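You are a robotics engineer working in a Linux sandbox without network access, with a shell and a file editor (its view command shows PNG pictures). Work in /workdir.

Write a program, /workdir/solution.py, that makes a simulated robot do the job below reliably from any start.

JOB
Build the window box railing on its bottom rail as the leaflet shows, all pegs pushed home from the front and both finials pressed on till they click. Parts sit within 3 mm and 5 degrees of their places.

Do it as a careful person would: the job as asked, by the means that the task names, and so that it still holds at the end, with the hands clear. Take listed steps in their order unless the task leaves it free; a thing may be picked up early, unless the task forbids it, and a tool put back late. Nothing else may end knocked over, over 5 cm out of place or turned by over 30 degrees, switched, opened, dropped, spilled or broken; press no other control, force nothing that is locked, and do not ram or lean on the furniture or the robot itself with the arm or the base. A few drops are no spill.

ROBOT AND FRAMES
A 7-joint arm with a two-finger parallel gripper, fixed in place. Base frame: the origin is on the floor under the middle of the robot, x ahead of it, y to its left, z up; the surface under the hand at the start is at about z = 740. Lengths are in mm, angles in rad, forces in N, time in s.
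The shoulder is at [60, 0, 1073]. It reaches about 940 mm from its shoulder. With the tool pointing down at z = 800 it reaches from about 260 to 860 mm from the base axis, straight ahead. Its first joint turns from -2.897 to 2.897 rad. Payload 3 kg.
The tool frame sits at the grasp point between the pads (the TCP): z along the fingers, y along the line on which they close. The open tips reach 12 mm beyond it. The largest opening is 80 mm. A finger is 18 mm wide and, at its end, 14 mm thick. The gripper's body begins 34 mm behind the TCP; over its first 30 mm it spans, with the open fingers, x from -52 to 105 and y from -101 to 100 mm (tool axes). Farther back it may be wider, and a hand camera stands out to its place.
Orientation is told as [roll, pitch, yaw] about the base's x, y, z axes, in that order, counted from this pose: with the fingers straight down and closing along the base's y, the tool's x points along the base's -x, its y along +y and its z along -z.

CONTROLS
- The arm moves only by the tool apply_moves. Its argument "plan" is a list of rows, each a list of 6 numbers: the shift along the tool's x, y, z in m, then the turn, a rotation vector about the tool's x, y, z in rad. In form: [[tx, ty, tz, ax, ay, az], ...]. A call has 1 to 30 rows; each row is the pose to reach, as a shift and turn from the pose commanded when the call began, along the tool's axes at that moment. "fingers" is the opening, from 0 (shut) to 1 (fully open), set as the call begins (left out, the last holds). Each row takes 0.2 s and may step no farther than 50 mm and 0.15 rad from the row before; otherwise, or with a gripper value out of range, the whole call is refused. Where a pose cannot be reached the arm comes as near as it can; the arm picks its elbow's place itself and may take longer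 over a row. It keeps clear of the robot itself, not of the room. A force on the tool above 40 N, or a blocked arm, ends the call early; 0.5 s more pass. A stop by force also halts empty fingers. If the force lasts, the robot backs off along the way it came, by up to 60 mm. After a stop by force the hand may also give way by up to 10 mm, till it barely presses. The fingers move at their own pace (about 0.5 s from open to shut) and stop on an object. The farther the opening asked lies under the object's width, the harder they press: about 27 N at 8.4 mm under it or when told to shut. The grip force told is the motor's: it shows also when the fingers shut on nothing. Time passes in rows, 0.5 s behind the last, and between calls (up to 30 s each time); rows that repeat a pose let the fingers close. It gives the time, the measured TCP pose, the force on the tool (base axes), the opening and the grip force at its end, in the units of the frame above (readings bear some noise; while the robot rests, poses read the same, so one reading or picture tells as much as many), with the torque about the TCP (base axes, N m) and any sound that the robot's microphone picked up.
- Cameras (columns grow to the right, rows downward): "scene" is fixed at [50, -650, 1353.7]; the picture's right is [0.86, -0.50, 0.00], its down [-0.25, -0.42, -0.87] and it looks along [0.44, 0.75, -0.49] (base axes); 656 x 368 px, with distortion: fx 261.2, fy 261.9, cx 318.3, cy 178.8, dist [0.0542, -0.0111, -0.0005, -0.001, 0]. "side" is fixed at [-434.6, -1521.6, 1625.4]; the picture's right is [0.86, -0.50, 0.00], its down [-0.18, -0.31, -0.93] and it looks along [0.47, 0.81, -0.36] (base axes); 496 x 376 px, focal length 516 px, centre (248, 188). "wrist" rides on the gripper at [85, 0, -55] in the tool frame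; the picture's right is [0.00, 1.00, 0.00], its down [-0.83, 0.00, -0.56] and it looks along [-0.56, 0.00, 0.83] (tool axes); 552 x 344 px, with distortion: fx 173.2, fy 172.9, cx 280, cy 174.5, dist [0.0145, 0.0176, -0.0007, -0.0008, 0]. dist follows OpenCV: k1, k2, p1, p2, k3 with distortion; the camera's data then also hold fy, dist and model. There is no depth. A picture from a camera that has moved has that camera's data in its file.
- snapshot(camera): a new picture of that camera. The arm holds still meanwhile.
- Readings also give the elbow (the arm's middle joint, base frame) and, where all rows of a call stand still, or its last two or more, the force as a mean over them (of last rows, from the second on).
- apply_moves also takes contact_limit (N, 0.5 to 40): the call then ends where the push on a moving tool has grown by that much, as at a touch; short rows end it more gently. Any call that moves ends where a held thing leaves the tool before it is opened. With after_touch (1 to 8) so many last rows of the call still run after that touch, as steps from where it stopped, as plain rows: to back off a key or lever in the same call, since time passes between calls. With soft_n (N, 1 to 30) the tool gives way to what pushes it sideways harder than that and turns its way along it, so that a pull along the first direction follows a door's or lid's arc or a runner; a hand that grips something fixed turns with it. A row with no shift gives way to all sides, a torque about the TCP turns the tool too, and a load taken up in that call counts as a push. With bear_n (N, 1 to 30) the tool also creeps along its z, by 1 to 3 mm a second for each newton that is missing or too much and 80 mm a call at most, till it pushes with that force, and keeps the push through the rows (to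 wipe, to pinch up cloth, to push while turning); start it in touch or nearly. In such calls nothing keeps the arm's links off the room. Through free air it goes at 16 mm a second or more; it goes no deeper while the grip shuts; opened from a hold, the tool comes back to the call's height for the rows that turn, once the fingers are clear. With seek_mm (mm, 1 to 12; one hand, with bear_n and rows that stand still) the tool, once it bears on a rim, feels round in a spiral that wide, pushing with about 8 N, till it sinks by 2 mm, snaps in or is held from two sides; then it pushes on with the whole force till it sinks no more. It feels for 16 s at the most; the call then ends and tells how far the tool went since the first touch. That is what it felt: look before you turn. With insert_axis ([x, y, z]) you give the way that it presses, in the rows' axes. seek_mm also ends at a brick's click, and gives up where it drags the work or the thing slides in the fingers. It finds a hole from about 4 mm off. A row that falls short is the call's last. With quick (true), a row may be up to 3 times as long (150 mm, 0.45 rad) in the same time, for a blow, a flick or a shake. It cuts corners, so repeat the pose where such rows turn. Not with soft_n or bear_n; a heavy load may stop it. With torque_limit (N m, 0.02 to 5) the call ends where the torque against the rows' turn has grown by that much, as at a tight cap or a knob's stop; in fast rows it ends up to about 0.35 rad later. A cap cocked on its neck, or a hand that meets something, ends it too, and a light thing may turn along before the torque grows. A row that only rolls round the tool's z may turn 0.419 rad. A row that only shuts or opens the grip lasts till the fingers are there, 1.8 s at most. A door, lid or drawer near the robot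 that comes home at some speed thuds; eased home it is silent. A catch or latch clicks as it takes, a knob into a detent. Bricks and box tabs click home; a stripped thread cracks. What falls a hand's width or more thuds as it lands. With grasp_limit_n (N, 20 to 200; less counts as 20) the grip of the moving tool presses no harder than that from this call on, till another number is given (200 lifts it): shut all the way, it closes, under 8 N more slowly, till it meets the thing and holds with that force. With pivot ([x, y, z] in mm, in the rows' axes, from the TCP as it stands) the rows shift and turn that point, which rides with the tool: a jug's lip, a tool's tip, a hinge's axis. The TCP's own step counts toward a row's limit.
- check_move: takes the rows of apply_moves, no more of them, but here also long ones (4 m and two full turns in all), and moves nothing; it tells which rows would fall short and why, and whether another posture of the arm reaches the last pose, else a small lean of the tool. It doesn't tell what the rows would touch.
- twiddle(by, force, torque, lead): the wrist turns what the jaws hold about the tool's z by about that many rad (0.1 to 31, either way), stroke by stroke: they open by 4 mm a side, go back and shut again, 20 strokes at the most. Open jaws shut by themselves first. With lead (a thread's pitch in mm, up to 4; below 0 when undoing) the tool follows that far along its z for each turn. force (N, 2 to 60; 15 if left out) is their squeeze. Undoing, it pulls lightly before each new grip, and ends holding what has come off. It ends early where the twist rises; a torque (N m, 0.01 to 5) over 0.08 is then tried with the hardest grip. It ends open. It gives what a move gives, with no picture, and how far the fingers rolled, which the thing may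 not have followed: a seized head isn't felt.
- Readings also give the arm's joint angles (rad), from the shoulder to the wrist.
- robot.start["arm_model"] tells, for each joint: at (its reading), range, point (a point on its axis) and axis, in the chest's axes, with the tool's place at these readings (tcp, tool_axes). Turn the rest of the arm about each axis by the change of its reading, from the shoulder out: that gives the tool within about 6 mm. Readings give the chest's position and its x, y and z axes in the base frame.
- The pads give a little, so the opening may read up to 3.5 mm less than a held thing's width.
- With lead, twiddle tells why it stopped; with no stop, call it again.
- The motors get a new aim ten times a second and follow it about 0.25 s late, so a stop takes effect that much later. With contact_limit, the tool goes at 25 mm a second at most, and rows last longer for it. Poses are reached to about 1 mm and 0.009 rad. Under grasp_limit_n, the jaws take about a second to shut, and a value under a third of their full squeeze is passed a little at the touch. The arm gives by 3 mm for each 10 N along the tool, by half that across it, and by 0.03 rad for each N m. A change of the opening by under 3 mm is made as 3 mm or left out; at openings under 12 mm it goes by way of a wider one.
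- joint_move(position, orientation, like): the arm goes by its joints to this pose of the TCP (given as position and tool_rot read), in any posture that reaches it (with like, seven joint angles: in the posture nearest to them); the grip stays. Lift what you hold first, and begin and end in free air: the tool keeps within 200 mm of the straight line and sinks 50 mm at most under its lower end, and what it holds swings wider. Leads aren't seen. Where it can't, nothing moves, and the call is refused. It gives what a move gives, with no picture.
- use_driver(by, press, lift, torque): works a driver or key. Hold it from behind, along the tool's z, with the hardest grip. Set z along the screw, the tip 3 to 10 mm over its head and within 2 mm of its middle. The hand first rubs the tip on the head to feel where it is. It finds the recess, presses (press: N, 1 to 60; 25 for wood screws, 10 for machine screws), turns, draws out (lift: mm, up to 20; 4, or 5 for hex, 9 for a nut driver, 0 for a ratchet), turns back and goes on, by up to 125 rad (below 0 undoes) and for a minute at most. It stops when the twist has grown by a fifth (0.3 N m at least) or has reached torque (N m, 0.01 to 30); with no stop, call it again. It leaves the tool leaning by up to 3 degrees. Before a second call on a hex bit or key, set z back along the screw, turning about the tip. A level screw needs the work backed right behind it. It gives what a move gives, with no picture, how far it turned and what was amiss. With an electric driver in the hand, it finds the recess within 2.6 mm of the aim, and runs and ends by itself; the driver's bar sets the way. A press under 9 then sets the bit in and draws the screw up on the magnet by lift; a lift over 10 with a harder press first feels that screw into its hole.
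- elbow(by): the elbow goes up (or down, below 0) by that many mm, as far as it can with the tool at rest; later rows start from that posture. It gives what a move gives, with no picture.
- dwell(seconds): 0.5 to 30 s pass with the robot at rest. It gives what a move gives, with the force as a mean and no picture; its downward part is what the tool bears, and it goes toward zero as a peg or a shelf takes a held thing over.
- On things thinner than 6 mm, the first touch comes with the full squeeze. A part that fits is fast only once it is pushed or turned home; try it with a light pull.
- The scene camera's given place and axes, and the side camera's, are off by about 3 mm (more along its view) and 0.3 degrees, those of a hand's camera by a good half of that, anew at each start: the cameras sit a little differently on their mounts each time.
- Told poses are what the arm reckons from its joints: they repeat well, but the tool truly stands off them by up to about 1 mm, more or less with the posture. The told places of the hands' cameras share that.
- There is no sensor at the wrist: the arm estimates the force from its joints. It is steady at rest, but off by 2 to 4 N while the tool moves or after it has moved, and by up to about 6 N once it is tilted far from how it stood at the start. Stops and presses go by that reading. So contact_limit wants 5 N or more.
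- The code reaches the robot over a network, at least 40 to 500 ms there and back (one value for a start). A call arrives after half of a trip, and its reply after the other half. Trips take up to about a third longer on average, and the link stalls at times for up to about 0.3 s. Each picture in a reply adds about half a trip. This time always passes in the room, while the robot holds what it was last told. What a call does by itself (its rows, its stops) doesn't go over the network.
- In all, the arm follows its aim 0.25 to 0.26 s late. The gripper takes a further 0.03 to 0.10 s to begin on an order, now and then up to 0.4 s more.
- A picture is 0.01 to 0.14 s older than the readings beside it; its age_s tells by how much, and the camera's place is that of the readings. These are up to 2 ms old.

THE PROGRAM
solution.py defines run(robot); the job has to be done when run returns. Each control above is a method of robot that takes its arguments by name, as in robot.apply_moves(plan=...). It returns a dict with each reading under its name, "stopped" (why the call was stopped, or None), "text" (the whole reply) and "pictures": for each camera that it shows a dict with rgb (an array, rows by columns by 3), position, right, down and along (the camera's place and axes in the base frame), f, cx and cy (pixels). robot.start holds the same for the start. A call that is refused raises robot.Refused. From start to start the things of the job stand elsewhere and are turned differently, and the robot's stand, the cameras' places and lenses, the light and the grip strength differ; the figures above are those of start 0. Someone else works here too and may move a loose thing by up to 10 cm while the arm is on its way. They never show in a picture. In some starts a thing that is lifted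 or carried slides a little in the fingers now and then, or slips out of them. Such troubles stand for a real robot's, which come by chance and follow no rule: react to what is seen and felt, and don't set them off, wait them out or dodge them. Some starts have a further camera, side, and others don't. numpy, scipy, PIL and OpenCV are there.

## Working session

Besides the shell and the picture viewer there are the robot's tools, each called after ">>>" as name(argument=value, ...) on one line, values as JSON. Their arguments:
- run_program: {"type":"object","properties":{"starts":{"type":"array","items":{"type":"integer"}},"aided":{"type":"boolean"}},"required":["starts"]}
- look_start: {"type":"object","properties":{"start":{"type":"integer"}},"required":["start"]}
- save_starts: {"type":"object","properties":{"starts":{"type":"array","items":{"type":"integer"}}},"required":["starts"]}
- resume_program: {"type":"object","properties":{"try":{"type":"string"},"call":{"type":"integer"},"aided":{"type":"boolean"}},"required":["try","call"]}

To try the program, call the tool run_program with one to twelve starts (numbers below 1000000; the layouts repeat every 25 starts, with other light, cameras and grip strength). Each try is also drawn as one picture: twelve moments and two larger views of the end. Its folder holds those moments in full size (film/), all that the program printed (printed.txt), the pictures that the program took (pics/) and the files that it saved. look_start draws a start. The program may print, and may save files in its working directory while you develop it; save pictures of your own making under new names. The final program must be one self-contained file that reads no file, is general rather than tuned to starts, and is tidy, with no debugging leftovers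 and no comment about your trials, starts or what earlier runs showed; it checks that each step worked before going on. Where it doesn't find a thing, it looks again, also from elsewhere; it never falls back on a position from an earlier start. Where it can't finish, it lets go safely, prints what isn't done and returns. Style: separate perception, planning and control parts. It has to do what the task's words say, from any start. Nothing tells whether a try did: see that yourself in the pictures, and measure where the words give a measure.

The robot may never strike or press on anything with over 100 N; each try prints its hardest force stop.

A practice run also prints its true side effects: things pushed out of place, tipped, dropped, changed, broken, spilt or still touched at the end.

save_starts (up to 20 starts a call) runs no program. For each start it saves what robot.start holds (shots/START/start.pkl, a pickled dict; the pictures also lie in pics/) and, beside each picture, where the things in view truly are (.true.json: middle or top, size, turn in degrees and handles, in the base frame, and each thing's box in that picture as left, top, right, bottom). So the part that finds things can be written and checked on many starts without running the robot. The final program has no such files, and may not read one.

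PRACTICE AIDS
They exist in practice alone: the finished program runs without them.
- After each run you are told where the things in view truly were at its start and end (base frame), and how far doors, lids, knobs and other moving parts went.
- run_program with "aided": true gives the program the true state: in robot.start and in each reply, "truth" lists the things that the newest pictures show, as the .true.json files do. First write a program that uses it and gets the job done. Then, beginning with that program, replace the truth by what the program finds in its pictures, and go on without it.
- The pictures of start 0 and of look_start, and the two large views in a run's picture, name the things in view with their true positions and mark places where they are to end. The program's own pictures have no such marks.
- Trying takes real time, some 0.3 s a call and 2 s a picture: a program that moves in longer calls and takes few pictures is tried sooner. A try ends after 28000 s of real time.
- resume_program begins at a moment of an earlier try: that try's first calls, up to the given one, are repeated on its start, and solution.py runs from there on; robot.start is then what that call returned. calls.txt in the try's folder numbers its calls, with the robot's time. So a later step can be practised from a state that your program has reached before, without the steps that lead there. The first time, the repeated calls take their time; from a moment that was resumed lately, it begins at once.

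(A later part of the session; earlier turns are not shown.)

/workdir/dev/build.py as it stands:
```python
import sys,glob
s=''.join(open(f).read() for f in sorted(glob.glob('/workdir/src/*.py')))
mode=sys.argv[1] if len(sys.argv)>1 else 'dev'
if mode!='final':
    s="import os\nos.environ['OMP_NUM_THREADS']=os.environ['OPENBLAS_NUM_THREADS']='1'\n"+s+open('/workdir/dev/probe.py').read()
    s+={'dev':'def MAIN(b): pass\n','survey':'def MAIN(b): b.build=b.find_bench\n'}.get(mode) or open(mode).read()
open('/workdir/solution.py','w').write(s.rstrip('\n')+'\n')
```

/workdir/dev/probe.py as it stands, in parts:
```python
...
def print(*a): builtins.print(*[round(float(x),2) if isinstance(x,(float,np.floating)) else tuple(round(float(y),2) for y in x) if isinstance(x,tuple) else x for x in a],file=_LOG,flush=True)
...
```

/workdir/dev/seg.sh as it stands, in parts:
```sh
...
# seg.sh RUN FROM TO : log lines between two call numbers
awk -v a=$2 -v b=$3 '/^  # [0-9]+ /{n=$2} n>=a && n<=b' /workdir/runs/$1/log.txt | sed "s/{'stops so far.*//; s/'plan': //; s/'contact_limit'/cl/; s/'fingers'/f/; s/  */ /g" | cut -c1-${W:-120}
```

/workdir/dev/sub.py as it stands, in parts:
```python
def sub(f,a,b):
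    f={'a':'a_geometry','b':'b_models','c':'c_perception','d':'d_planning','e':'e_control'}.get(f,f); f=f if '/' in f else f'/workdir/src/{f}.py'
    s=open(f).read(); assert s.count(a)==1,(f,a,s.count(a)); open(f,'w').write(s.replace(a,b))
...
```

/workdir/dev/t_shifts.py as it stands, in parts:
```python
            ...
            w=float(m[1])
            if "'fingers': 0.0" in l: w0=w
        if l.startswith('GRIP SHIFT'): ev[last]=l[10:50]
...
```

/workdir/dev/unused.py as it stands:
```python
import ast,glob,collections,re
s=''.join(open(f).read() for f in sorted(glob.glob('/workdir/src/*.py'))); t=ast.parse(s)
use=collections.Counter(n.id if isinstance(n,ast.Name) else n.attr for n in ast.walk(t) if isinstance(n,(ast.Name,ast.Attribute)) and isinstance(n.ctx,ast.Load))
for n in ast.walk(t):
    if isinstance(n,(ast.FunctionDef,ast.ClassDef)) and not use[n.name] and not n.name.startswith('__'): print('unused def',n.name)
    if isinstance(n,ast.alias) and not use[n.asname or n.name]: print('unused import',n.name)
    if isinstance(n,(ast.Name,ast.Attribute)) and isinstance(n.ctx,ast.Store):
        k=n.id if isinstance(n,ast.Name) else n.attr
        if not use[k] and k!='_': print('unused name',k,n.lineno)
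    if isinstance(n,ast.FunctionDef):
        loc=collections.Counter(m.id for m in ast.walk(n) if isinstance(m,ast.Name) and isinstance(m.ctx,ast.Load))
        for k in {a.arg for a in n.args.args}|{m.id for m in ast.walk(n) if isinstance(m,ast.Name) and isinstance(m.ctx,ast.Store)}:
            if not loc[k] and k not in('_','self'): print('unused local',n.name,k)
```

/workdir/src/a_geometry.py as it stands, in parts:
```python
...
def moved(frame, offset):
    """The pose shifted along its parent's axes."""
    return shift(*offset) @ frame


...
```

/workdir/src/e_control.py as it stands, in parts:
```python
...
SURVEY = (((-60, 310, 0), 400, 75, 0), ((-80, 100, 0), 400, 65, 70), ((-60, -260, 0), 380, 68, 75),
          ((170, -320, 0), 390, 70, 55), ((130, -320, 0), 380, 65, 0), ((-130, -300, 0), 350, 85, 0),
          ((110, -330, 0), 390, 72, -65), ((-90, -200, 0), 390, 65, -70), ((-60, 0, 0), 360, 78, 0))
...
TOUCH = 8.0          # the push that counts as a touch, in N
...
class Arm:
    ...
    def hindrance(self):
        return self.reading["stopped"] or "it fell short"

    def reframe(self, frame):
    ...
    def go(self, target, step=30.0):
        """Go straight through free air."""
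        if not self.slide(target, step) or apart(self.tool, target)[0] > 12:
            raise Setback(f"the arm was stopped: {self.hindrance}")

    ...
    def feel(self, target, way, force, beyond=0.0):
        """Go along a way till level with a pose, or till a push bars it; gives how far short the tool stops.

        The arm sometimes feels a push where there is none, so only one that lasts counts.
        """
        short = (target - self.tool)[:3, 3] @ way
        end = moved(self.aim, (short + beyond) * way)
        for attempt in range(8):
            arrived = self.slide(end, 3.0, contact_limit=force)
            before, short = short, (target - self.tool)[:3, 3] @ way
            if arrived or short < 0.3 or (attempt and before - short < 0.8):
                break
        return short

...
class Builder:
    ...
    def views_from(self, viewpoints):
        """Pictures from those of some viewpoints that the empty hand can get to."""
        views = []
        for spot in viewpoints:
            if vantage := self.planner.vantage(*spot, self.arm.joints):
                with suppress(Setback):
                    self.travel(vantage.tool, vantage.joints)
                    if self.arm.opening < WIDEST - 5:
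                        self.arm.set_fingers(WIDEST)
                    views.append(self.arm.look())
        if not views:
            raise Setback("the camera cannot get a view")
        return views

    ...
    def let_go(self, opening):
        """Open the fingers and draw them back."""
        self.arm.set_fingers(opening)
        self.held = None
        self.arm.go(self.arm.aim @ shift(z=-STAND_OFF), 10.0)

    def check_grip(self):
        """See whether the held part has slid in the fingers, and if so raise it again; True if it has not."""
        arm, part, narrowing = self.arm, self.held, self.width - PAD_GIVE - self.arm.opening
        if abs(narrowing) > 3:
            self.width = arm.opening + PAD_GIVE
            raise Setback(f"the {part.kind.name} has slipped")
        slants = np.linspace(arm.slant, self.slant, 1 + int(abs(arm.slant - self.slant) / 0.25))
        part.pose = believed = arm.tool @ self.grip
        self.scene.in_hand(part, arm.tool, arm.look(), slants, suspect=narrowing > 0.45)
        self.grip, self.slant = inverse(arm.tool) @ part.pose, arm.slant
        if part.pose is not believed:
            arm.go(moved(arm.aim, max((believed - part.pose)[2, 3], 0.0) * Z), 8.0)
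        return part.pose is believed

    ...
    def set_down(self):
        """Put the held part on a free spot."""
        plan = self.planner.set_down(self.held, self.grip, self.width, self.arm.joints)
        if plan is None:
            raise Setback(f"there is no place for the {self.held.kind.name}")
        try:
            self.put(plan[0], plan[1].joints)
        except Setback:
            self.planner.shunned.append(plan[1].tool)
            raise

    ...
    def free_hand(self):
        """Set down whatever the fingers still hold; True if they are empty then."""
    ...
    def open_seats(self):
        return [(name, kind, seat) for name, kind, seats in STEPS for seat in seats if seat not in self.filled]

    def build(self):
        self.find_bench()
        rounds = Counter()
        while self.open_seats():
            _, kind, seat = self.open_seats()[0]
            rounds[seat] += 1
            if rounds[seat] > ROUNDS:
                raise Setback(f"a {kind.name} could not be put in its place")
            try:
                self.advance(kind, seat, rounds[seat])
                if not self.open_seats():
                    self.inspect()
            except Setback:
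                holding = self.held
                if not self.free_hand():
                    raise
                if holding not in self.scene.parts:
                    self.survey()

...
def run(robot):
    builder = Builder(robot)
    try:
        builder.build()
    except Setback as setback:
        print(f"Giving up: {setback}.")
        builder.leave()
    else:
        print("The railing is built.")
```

```bash
cd /workdir && grep -n "INSERTED" runs/022_start106/log.txt; awk '/^move Transfer post \[-74/{f=1} f{print} /INSERTED 1.31/{exit}' runs/022_start106/log.txt | sed "s/{'stops so far.*//; s/'plan': //; s/'contact_limit'/cl/; s/'fingers'/f/; s/  */ /g" | cut -c1-100 | grep -v joint | head -64
```

```text
73:INSERTED 1.55 calls 12
150:INSERTED 1.31 calls 43
move Transfer post [-74, -44, 17] [0, -200, 130] 3.75 t 117.9
 # 69 apply 126.4 {1, f: 0.58} [-46.4 199.7 200.2] F [-1. 1. 2.] w 46.0 
 # 70 apply 127.8 {2} [-46.7 200.3 255.2] F [-0. 1. 2.] w 46.0 
 # 79 apply 142.8 {6} [-76.9 -60.3 80.9] F [ 2. 1. -2.] w 46.0 
 # 80 snap
 confirm post True [ 0.8 -0.6 -0.5 -0.1 0.3 0.6] 0.93 0.92 11262
 # 81 apply 144.3 {2} [-76.2 -60.3 57.7] F [1. 1. 0.] w 46.0 
 # 82 apply 146.6 {9, cl: 8.0} [-77. -60.5 31.6] F [2. 2. 1.] w 46.0 
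 # 83 apply 147.6 {1, f: 0.0} [-77. -60.6 31.6] F [1. 2. 1.] w 33.5 
 # 84 apply 149.3 {6} [-77. -60.3 71.6] F [ 1. 1. -2.] w 33.5 
 # 85 snap
 grip [ 0. -0. 0. -0. -0. -0.] 0.84 0.58 23845
 # 86 apply 151.6 {3} [-128.5 -60.6 122.7] F [ 1. 1. -2.] w 33.5 
 # 92 apply 160.3 {1, cl: 12.0} [ -13.7 -200.2 168.4] F [1. 0. 2.] w 33.5 
 # 93 snap
 grip [-0. 0. 0. 0. 0. -0.] 0.70 0.42 23914
 # 94 apply 164.4 {1} [ -13.8 -200.3 168.4] F [1. 0. 2.] w 33.5 
 # 95 apply 167.0 {20, cl: 8.0} [ -14. -201.6 144.4] F [ 0. -0. 1.] w 33.5 stopped in row 10: 
 # 96 apply 168.0 {12, cl: 8.0} [ -14.1 -201.5 144.1] F [-0. -2. 3.] w 33.5 stopped in row 2: 
 # 97 apply 168.8 {1} [ -13.5 -199.7 151.6] F [-0. 2. 1.] w 33.5 
 # 98 apply 169.5 {1} [ -10.8 -200.1 152.3] F [-0. 2. 1.] w 33.5 
 # 99 apply 170.9 {15, cl: 8.0} [ -11.1 -200.5 147.5] F [-0. 0. 4.] w 33.5 stopped in row 4: 
 # 100 apply 171.9 {13, cl: 8.0} [ -11.3 -200.5 147.5] F [1. 1. 3.] w 33.5 stopped in row 2: 
 # 101 apply 172.7 {1} [ -10.9 -199.8 153.5] F [-0. 1. 2.] w 33.5 
 # 102 apply 173.4 {1} [ -16.9 -199.7 153.2] F [0. 1. 2.] w 33.5 
 # 103 apply 175.1 {15, cl: 8.0} [ -16.5 -200.7 145.1] F [-1. 0. 2.] w 33.5 stopped in row 6: 
 # 104 apply 176.3 {12, cl: 8.0} [ -16.9 -201. 144.3] F [0. 1. 2.] w 33.5 stopped in row 3: 
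 # 105 apply 177.0 {1} [ -17.8 -199.9 151.9] F [1. 1. 1.] w 33.5 
 # 106 apply 177.8 {1} [ -13.2 -203.4 152.5] F [-0. 1. 2.] w 33.5 
 # 107 apply 179.4 {15, cl: 8.0} [ -13.8 -203.7 144.5] F [ 1. 0. -1.] w 33.5 stopped in row 5: 
 # 108 apply 180.4 {12, cl: 8.0} [ -14. -203.6 144.3] F [ 1. 1. -1.] w 33.5 stopped in row 2: 
 # 109 apply 181.1 {1} [ -14. -203.9 151.8] F [ 1. 0. -1.] w 33.5 
 # 110 apply 181.9 {1} [ -14. -196.9 152.6] F [-0. 1. 1.] w 33.5 
 # 111 apply 183.3 {15, cl: 8.0} [ -13.9 -197.5 147.4] F [0. 1. 1.] w 33.5 stopped in row 4: 
 # 112 apply 184.3 {13, cl: 8.0} [ -14.3 -197.7 147.4] F [-0. 0. 2.] w 33.5 stopped in row 2: 
 # 113 apply 185.2 {1} [ -14.1 -197.1 153.2] F [-0. 1. 1.] w 33.5 
 # 114 apply 185.9 {1} [ -7.8 -200.2 153. ] F [-0. 1. -0.] w 33.5 
 # 115 apply 187.4 {15, cl: 8.0} [ -7.9 -200.4 147.4] F [0. 2. 2.] w 33.5 stopped in row 5: 
 # 116 apply 188.4 {13, cl: 8.0} [ -8.3 -200.6 147.4] F [1. 2. 2.] w 33.5 stopped in row 2: 
 # 117 apply 189.2 {1} [ -7.8 -199.9 153.5] F [1. 2. 1.] w 33.5 
 # 118 apply 190.2 {2} [ -20.5 -200.1 153.7] F [-1. 3. 1.] w 33.5 
 # 119 apply 191.6 {15, cl: 8.0} [ -20.6 -200.3 147.4] F [-1. 2. 2.] w 33.5 stopped in row 5: 
 # 120 apply 192.6 {13, cl: 8.0} [ -20.6 -200.1 147.4] F [-1. 2. 3.] w 33.5 stopped in row 2: 
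 # 121 apply 193.4 {1} [ -20.6 -199.9 152.9] F [-1. 2. 0.] w 33.5 
 # 122 apply 194.1 {1} [ -10.8 -203.3 153.7] F [-1. 2. 0.] w 33.5 
 # 123 apply 195.5 {15, cl: 8.0} [ -11. -203.9 147.3] F [-1. 2. 3.] w 33.5 stopped in row 4: 
 # 124 apply 196.5 {13, cl: 8.0} [ -11.1 -203.9 147.3] F [-1. 2. 3.] w 33.5 stopped in row 2: 
 # 125 apply 197.3 {1} [ -10.7 -203.3 152.9] F [-1. 3. 1.] w 33.5 
 # 126 apply 198.0 {1} [ -17.4 -196.8 152.7] F [0. 1. 1.] w 33.5 
 # 127 apply 199.5 {15, cl: 8.0} [ -17.1 -196.9 147.5] F [1. 1. 2.] w 33.5 stopped in row 5: 
 # 128 apply 200.5 {13, cl: 8.0} [ -17.5 -197.2 147.6] F [0. 0. 3.] w 33.5 stopped in row 2: 
 # 129 apply 201.3 {1} [ -17.3 -196.8 153. ] F [1. 0. 2.] w 33.5 
 # 130 apply 202.0 {1} [ -10.8 -196.6 153.2] F [0. 2. 2.] w 33.5 
 # 131 apply 203.5 {15, cl: 8.0} [ -11.2 -197.5 147.5] F [-1. 1. 4.] w 33.5 stopped in row 5: 
 # 132 apply 204.5 {13, cl: 8.0} [ -11.1 -197.1 147.5] F [-0. 2. 4.] w 33.5 stopped in row 2: 
 # 133 apply 205.2 {1} [ -11.2 -196.6 153. ] F [-1. 1. 2.] w 33.5 
 # 134 apply 206.0 {1} [ -16.8 -203.4 153.8] F [-1. 1. 2.] w 33.5 
 # 135 apply 209.5 {15, cl: 8.0} [ -16.3 -202.9 114.5] F [0. 2. 2.] w 33.5 stopped in row 15: 
 # 136 apply 210.6 {2, cl: 8.0} [ -16.3 -202.9 114.5] F [-0. 2. 3.] w 33.5 stopped in row 2: 
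INSERTED 1.31 calls 43
```

```bash
cd /workdir && PYTHONPATH=dev python - <<'E'
from sub import *
sub('e','''        The arm sometimes feels a push where there is none, so only one that lasts counts.
''','''        The force is only an estimate from the joints, so only a push that lasts counts.
''')
sub('e','''        if part.pose is not believed:
            arm.go(''','''        if part.pose is not believed:
            print(f"The {part.kind.name} has slid in the fingers; allowing for it.")
            arm.go(''')
sub('e','''            _, kind, seat = self.open_seats()[0]
''','''            name, kind, seat = self.open_seats()[0]
''')
sub('e','''            except Setback:
                holding = self.held
''','''            except Setback as setback:
                print(f"At the {name}, {setback}; trying anew.")
                holding = self.held
''')
sub('e','''        with suppress(Setback):
            if self.planner and self.free_hand():
                self.views_from(SURVEY[-1:])
''','''        with suppress(Setback):
            if not self.free_hand():
                self.arm.feel(moved(self.arm.aim, -self.arm.aim[2, 3] * Z), -Z, TOUCH)
                self.let_go(self.width + 10)
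            if self.planner:
                self.views_from(SURVEY[-1:])
''')
sub('e','''    except Setback as setback:
        print(f"Giving up: {setback}.")
''','''    except Exception as trouble:
        print(f"Giving up: {trouble}.")
''')
sub('e','''        return self.reading["stopped"] or "it fell short"
''','''        return (self.reading["stopped"] or "it fell short").split(" (")[0]
''')
E
grep -h "slipped out" -B1 runs/0*/log.txt | grep apply | cut -c60-260 | sort | uniq | head -4; sed -n 262,340p src/d_planning.py; sed -n 290,314p src/c_perception.py; sed -n 108,214p src/a_geometry.py
```

```text
 -1. -0.] w 0.0  stopped in row 3: the held thing left the tool; the commanded pose is now the measured one 
 -2. -1.] w 0.0  stopped in row 5: the held thing left the tool; the commanded pose is now the measured one 
 0. -2.] w 0.0  stopped in row 5: the held thing left the tool; the commanded pose is now the measured one {'stops so far': '2, the hardest at 40 N'}
 1.  1.] w 0.0  stopped in row 5: the held thing left the tool; the commanded pose is now the measured one 
                cost = first[0] + min(second[0] for second in seconds if second)
                found.append(Transfer(part, lift, cost, *first[1:], station))
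                if len(found) == 4:
                    break
        return min(found, key=lambda transfer: transfer.cost, default=None)

    @contextmanager
    def imagining(self, poses):
        """Plan for a while as if some parts had other poses."""
        real = {part: part.pose for part in poses}
        for part, frame in poses.items():
            part.pose = frame
        try:
            yield
        finally:
            for part, frame in real.items():
                part.pose = frame

    def loose_near(self, frames, distance):
        """The loose parts of the kit that come within a distance of some poses, the nearest first."""
        spots = np.array(frames)[:, :3, 3]
        nearness = {part: np.linalg.norm(place(part.pose, part.shape.bounds.points)[:, None] - spots, axis=2).min()
                    for part in self.parts if not part.built and part.kind is not LEAFLET}
        return [part for part in sorted(nearness, key=nearness.get) if nearness[part] < distance]

    def take_up(self, part, grasps=None):
        """The best way just to take a part up, or None."""
        picks, lift = self.picks(part, grasps)
        best = self.best_hold(picks, lift, self.obstacles(part)) if len(picks) else None
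        return best and Transfer(part, lift, best.cost, best)

    def aside(self, part):
        """A way to get a part to where it is out of the way, or None."""
        return (self.direct(part, self.stations(part, 40, lasting=True)) or self.take_up(part)
                or (part.kind.rough and self.take_up(part, part.kind.rough)) or self.drag(part))

    def drag(self, part):
        """A way to push or draw a part that sticks in nothing to where it has more room, or None."""
        obstacles = self.obstacles(part)
        if part.kind.boxes.at(part.pose[None]).clearance(self.fixed, 3.0) < -5:
            return None
        strokes = np.concatenate([length * turns_about(Z, 24)[:, :3, 0] for length in (25, 50, 80)])
        ends = pose(position=strokes) @ part.pose
        gains = self.room(part, ends, obstacles[1:], 130.0) - self.room(part, part.pose[None], obstacles[1:], 130.0)
        lengthwise = abs(unit(strokes) @ part.pose[:3, np.ptp(part.shape.vertices, axis=0).argmax()])
        order = np.argsort(self.random.normal(0, 4, len(gains)) - gains - 12 * lengthwise)
        strokes = [strokes[k] for k in order if gains[k] > 3 and self.shifts_freely(part, strokes[k])]
        for way_of_touching in (self.from_behind, self.from_above):
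            for stroke in strokes:
                holds, travel = way_of_touching(part, stroke, obstacles)
                holds = holds[hand_clearance(moved(holds.tool, travel) @ shift(z=-25), 0.0, obstacles) > 2]
                if touch := self.best_hold(holds, travel, obstacles):
                    return Drag(part, travel, touch.cost + 10, touch, way_of_touching == self.from_above)
        return None

    def from_behind(self, part, stroke, obstacles):
        """Ways to set the fingertips down behind a part, and the shift that then pushes it by a stroke."""
        way, corners = unit(stroke), place(part.pose, part.shape.bounds.points)
        grasps = touches_from_behind(np.append(part.pose[:2, 3], max(corners[:, 2].min(), 0) + 3.5), way)
        for _ in range(80):
            near = np.min([hand_clearance(grasps.tool @ shift(z=-back), 0.0, part.kind.boxes.at(part.pose))
                           for back in (0, 20)], 0) < RUN_UP
            grasps.tool[near, :3, 3] -= 3 * way
            if not near.any():
                break
        travel = stroke + RUN_UP * way
        return self.holds(grasps, np.eye(4)[None], np.eye(4), travel, obstacles, least=1.5), travel

    def from_above(self, part, stroke, obstacles):
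        """Ways to set the fingertips on top of a part, and the shift that then draws it by a stroke."""
        grasps = touches_from_above(top_spots(part))
        return self.holds(grasps, np.eye(4)[None], np.eye(4), stroke, obstacles, least=2.0), stroke

    def room(self, part, poses, obstacles, most):
        """How much room a part would have at some poses, from obstacles and from the bench's edge."""
        corners = part.shape.bounds.vertices @ poses[:, :2, :3].transpose(0, 2, 1) + poses[:, None, :2, 3]
        rim = np.minimum(corners - BENCH_LOW, BENCH_HIGH - corners).min((1, 2))
        return np.minimum(part.kind.boxes.at(poses).clearance(obstacles, most), rim + 5)

        placed = points @ np.swapaxes(guesses[..., :3, :3], -1, -2) + guesses[..., None, :3, 3]
        return self.gain(placed, materials).mean(-1)

    def best_poses(self, guesses, points, materials, spread, random):
        """Breed guesses at a pose, in ever fewer families, till the points in their materials gain the most."""
        families = guesses[:, None]
        for scale, count in zip(np.geomspace(1, 0.15, 20), np.geomspace(120, 3, 20).astype(int)):
            scores = self.score(families, points, materials)
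            order = np.argsort(-scores.max(1))[:count]
            best = families[order, scores.argmax(1)[order]]
            size = len(best), min(720 // count, 70), 6
            twists = random.normal(size=size) * spread * scale * random.random(size) ** 3
            twists[:, 0] = 0
            families = best[:, None] @ from_twist(twists.reshape(-1, 6)).reshape(*size[:2], 4, 4)
        return best, scores.max(1)[order]


def random_yaws(random, count):
    return turn(np.outer(random.uniform(-np.pi, np.pi, count), Z))


def locate_bench(views, height, random):
    """A first guess at the bench's pose, from the colours of what is fixed on it, and its score."""
    points, materials = bench_pattern(FIXED + [Body(LEAFLET.shape, LEAFLET_PLACE)], 330, 200, random)
    guesses = random_yaws(random, 30000)
    """Points along (start, end, ...) edges, with their directions and further data."""
    rows = []
    for start, end, *data in edges:
        length = np.linalg.norm(end - start)
        count = int(np.clip(length / 3.1, 1 if length < 4.5 else 4, 6 + length / 9.1))
        rows += [(start + (end - start) * (i + 1) / (count + 1), unit(end - start), *data)
                 for i in range(count)]
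    return [np.array(column) for column in zip(*rows)]


class Loft:
    """A convex solid that joins a stack of rings; its edges may be slightly rounded."""

    def __init__(self, rings, material, at=np.eye(4), rounding=0.0):
        rings = np.array([place(at, ring) for ring in rings])
        levels, corners = rings.shape[:2]
        following = np.roll(rings, -1, 1)
        sides = unit(cross(following[:-1] - rings[:-1], rings[1:] - rings[:-1]))
        axis = at[:3, 2]
        self.material, self.rounding = material, rounding
        self.vertices = rings.reshape(-1, 3)
        self.normals = np.vstack([sides.reshape(-1, 3), -axis, axis])
        anchors = np.vstack([rings[:-1].reshape(-1, 3), rings[0, 0], rings[-1, 0]])
        self.offsets = (self.normals * anchors).sum(1)
        edges = []
        for level, k in itertools.product(range(levels), range(corners)):
            below = sides[level - 1, k] if level else -axis
            above = sides[level, k] if level < levels - 1 else axis
            edges.append((rings[level, k], following[level, k], below, above))
            if level < levels - 1:
                edges.append((rings[level, k], rings[level + 1, k], sides[level, k - 1], above))
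        self.points, self.tangents, self.left, self.right = sample_edges(edges)
        self.bluntness = (self.left * self.right).sum(1)

    def distance(self, points):
        return (points @ self.normals.T - self.offsets).max(1)

    def hit(self, eye, rays):
        """How far along each ray the solid is met; infinite where it is missed."""
        slope = self.normals @ rays.T
        slope[slope == 0] = 1e-12
        reach = (self.offsets - self.normals @ eye)[:, None] / slope
        enter = np.where(slope < 0, reach, 0).max(0)
        leave = np.where(slope > 0, reach, np.inf).min(0)
        return np.where(enter < leave, enter, np.inf)

    def edges(self, eye):
        """Edge samples: points, tangents, outward directions, kinds, and which face the eye."""
        sight = unit(eye - self.points)
        left, right = (sight * self.left).sum(1), (sight * self.right).sum(1)
        outline = (left > 0) != (right > 0)
        near = np.linalg.norm(eye - self.points, axis=1) < 130
        crease = (self.bluntness < np.where(near, 0.85, 0.5)) & (np.minimum(left, right) > 0.2)
        middle, across = unit(self.left + self.right), unit(cross(sight, self.tangents))
        grazed = across * np.sign((across * middle).sum(1, keepdims=True))
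        inward = middle / (middle * self.left).sum(1, keepdims=True)
        points = self.points + self.rounding * (np.where(outline[:, None], grazed, middle) - inward)
        return points, self.tangents, middle, np.where(outline, OUTLINE, CREASE), outline | crease


class Ball:
    """A sphere, with the same methods as a Loft."""

    def __init__(self, radius, centre, material):
        self.radius, self.centre, self.material = radius, np.array(centre, float), material
        self.vertices = self.centre + radius * np.vstack([np.eye(3), -np.eye(3)])

    def distance(self, points):
        return np.linalg.norm(points - self.centre, axis=1) - self.radius

    def hit(self, eye, rays):
        offset = self.centre - eye
        along, square = rays @ offset, (rays * rays).sum(1)
        root = along ** 2 - square * (offset @ offset - self.radius ** 2)
        return np.where((root > 0) & (along > 0), (along - np.sqrt(abs(root))) / square, np.inf)

    def edges(self, eye):
        sight = unit(eye - self.centre)
        sine = min(self.radius / np.linalg.norm(eye - self.centre), 1.0)
        side = unit(cross(sight, np.eye(3)[np.argmin(abs(sight))]))
        ring = unit(circle(1.0, corners=32)) @ np.array([side, cross(sight, side), sight])
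        outward = sine * sight + np.sqrt(1 - sine ** 2) * ring
        return (self.centre + self.radius * outward, cross(sight, ring), outward,
                np.full(len(ring), OUTLINE), np.ones(len(ring), bool))


class Opening:
    """The rim of a hole in a flat face, which looks along the z of its pose."""

    def __init__(self, ring, material, at):
        ring = place(at, ring)
        self.material, self.normal = material, at[:3, 2]
        self.points, self.tangents = sample_edges(zip(ring, np.roll(ring, -1, 0)))

    def edges(self, eye):
        facing = unit(eye - self.points) @ self.normal > 0.3
        return (self.points, self.tangents, cross(self.normal, self.tangents),
                np.full(len(facing), RIM), facing)


def brick(low, high, material, rounding=0.0):
    """A solid box between two corners."""
    half, middle = (np.array(high) - low) / 2, (np.array(high) + low) / 2
    return Loft([rectangle(*half[:2], -half[2]), rectangle(*half)], material, shift(*middle), rounding)


class Shape:
```

```bash
cd /workdir && python dev/build.py final && python -c "
import solution; print('ok')" && python dev/unused.py; awk 'length>120' solution.py | wc -l; grep -n "open(\|pickle\|import os\|truth\|print(" solution.py; wc solution.py; cp solution.py /tmp/final_v1.py; rm -rf __pycache__
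```

```text
ok
unused def run
0
2177:            print(f"The {part.kind.name} has slid in the fingers; allowing for it.")
2347:                print(f"At the {name}, {setback}; trying anew.")
2363:        print("Not done:", ", ".join(f"{name} ({count} not in place)" for name, count in undone.items()))
2371:        print(f"Giving up: {trouble}.")
2374:        print("The railing is built.")
  2374  14647 121910 solution.py
```

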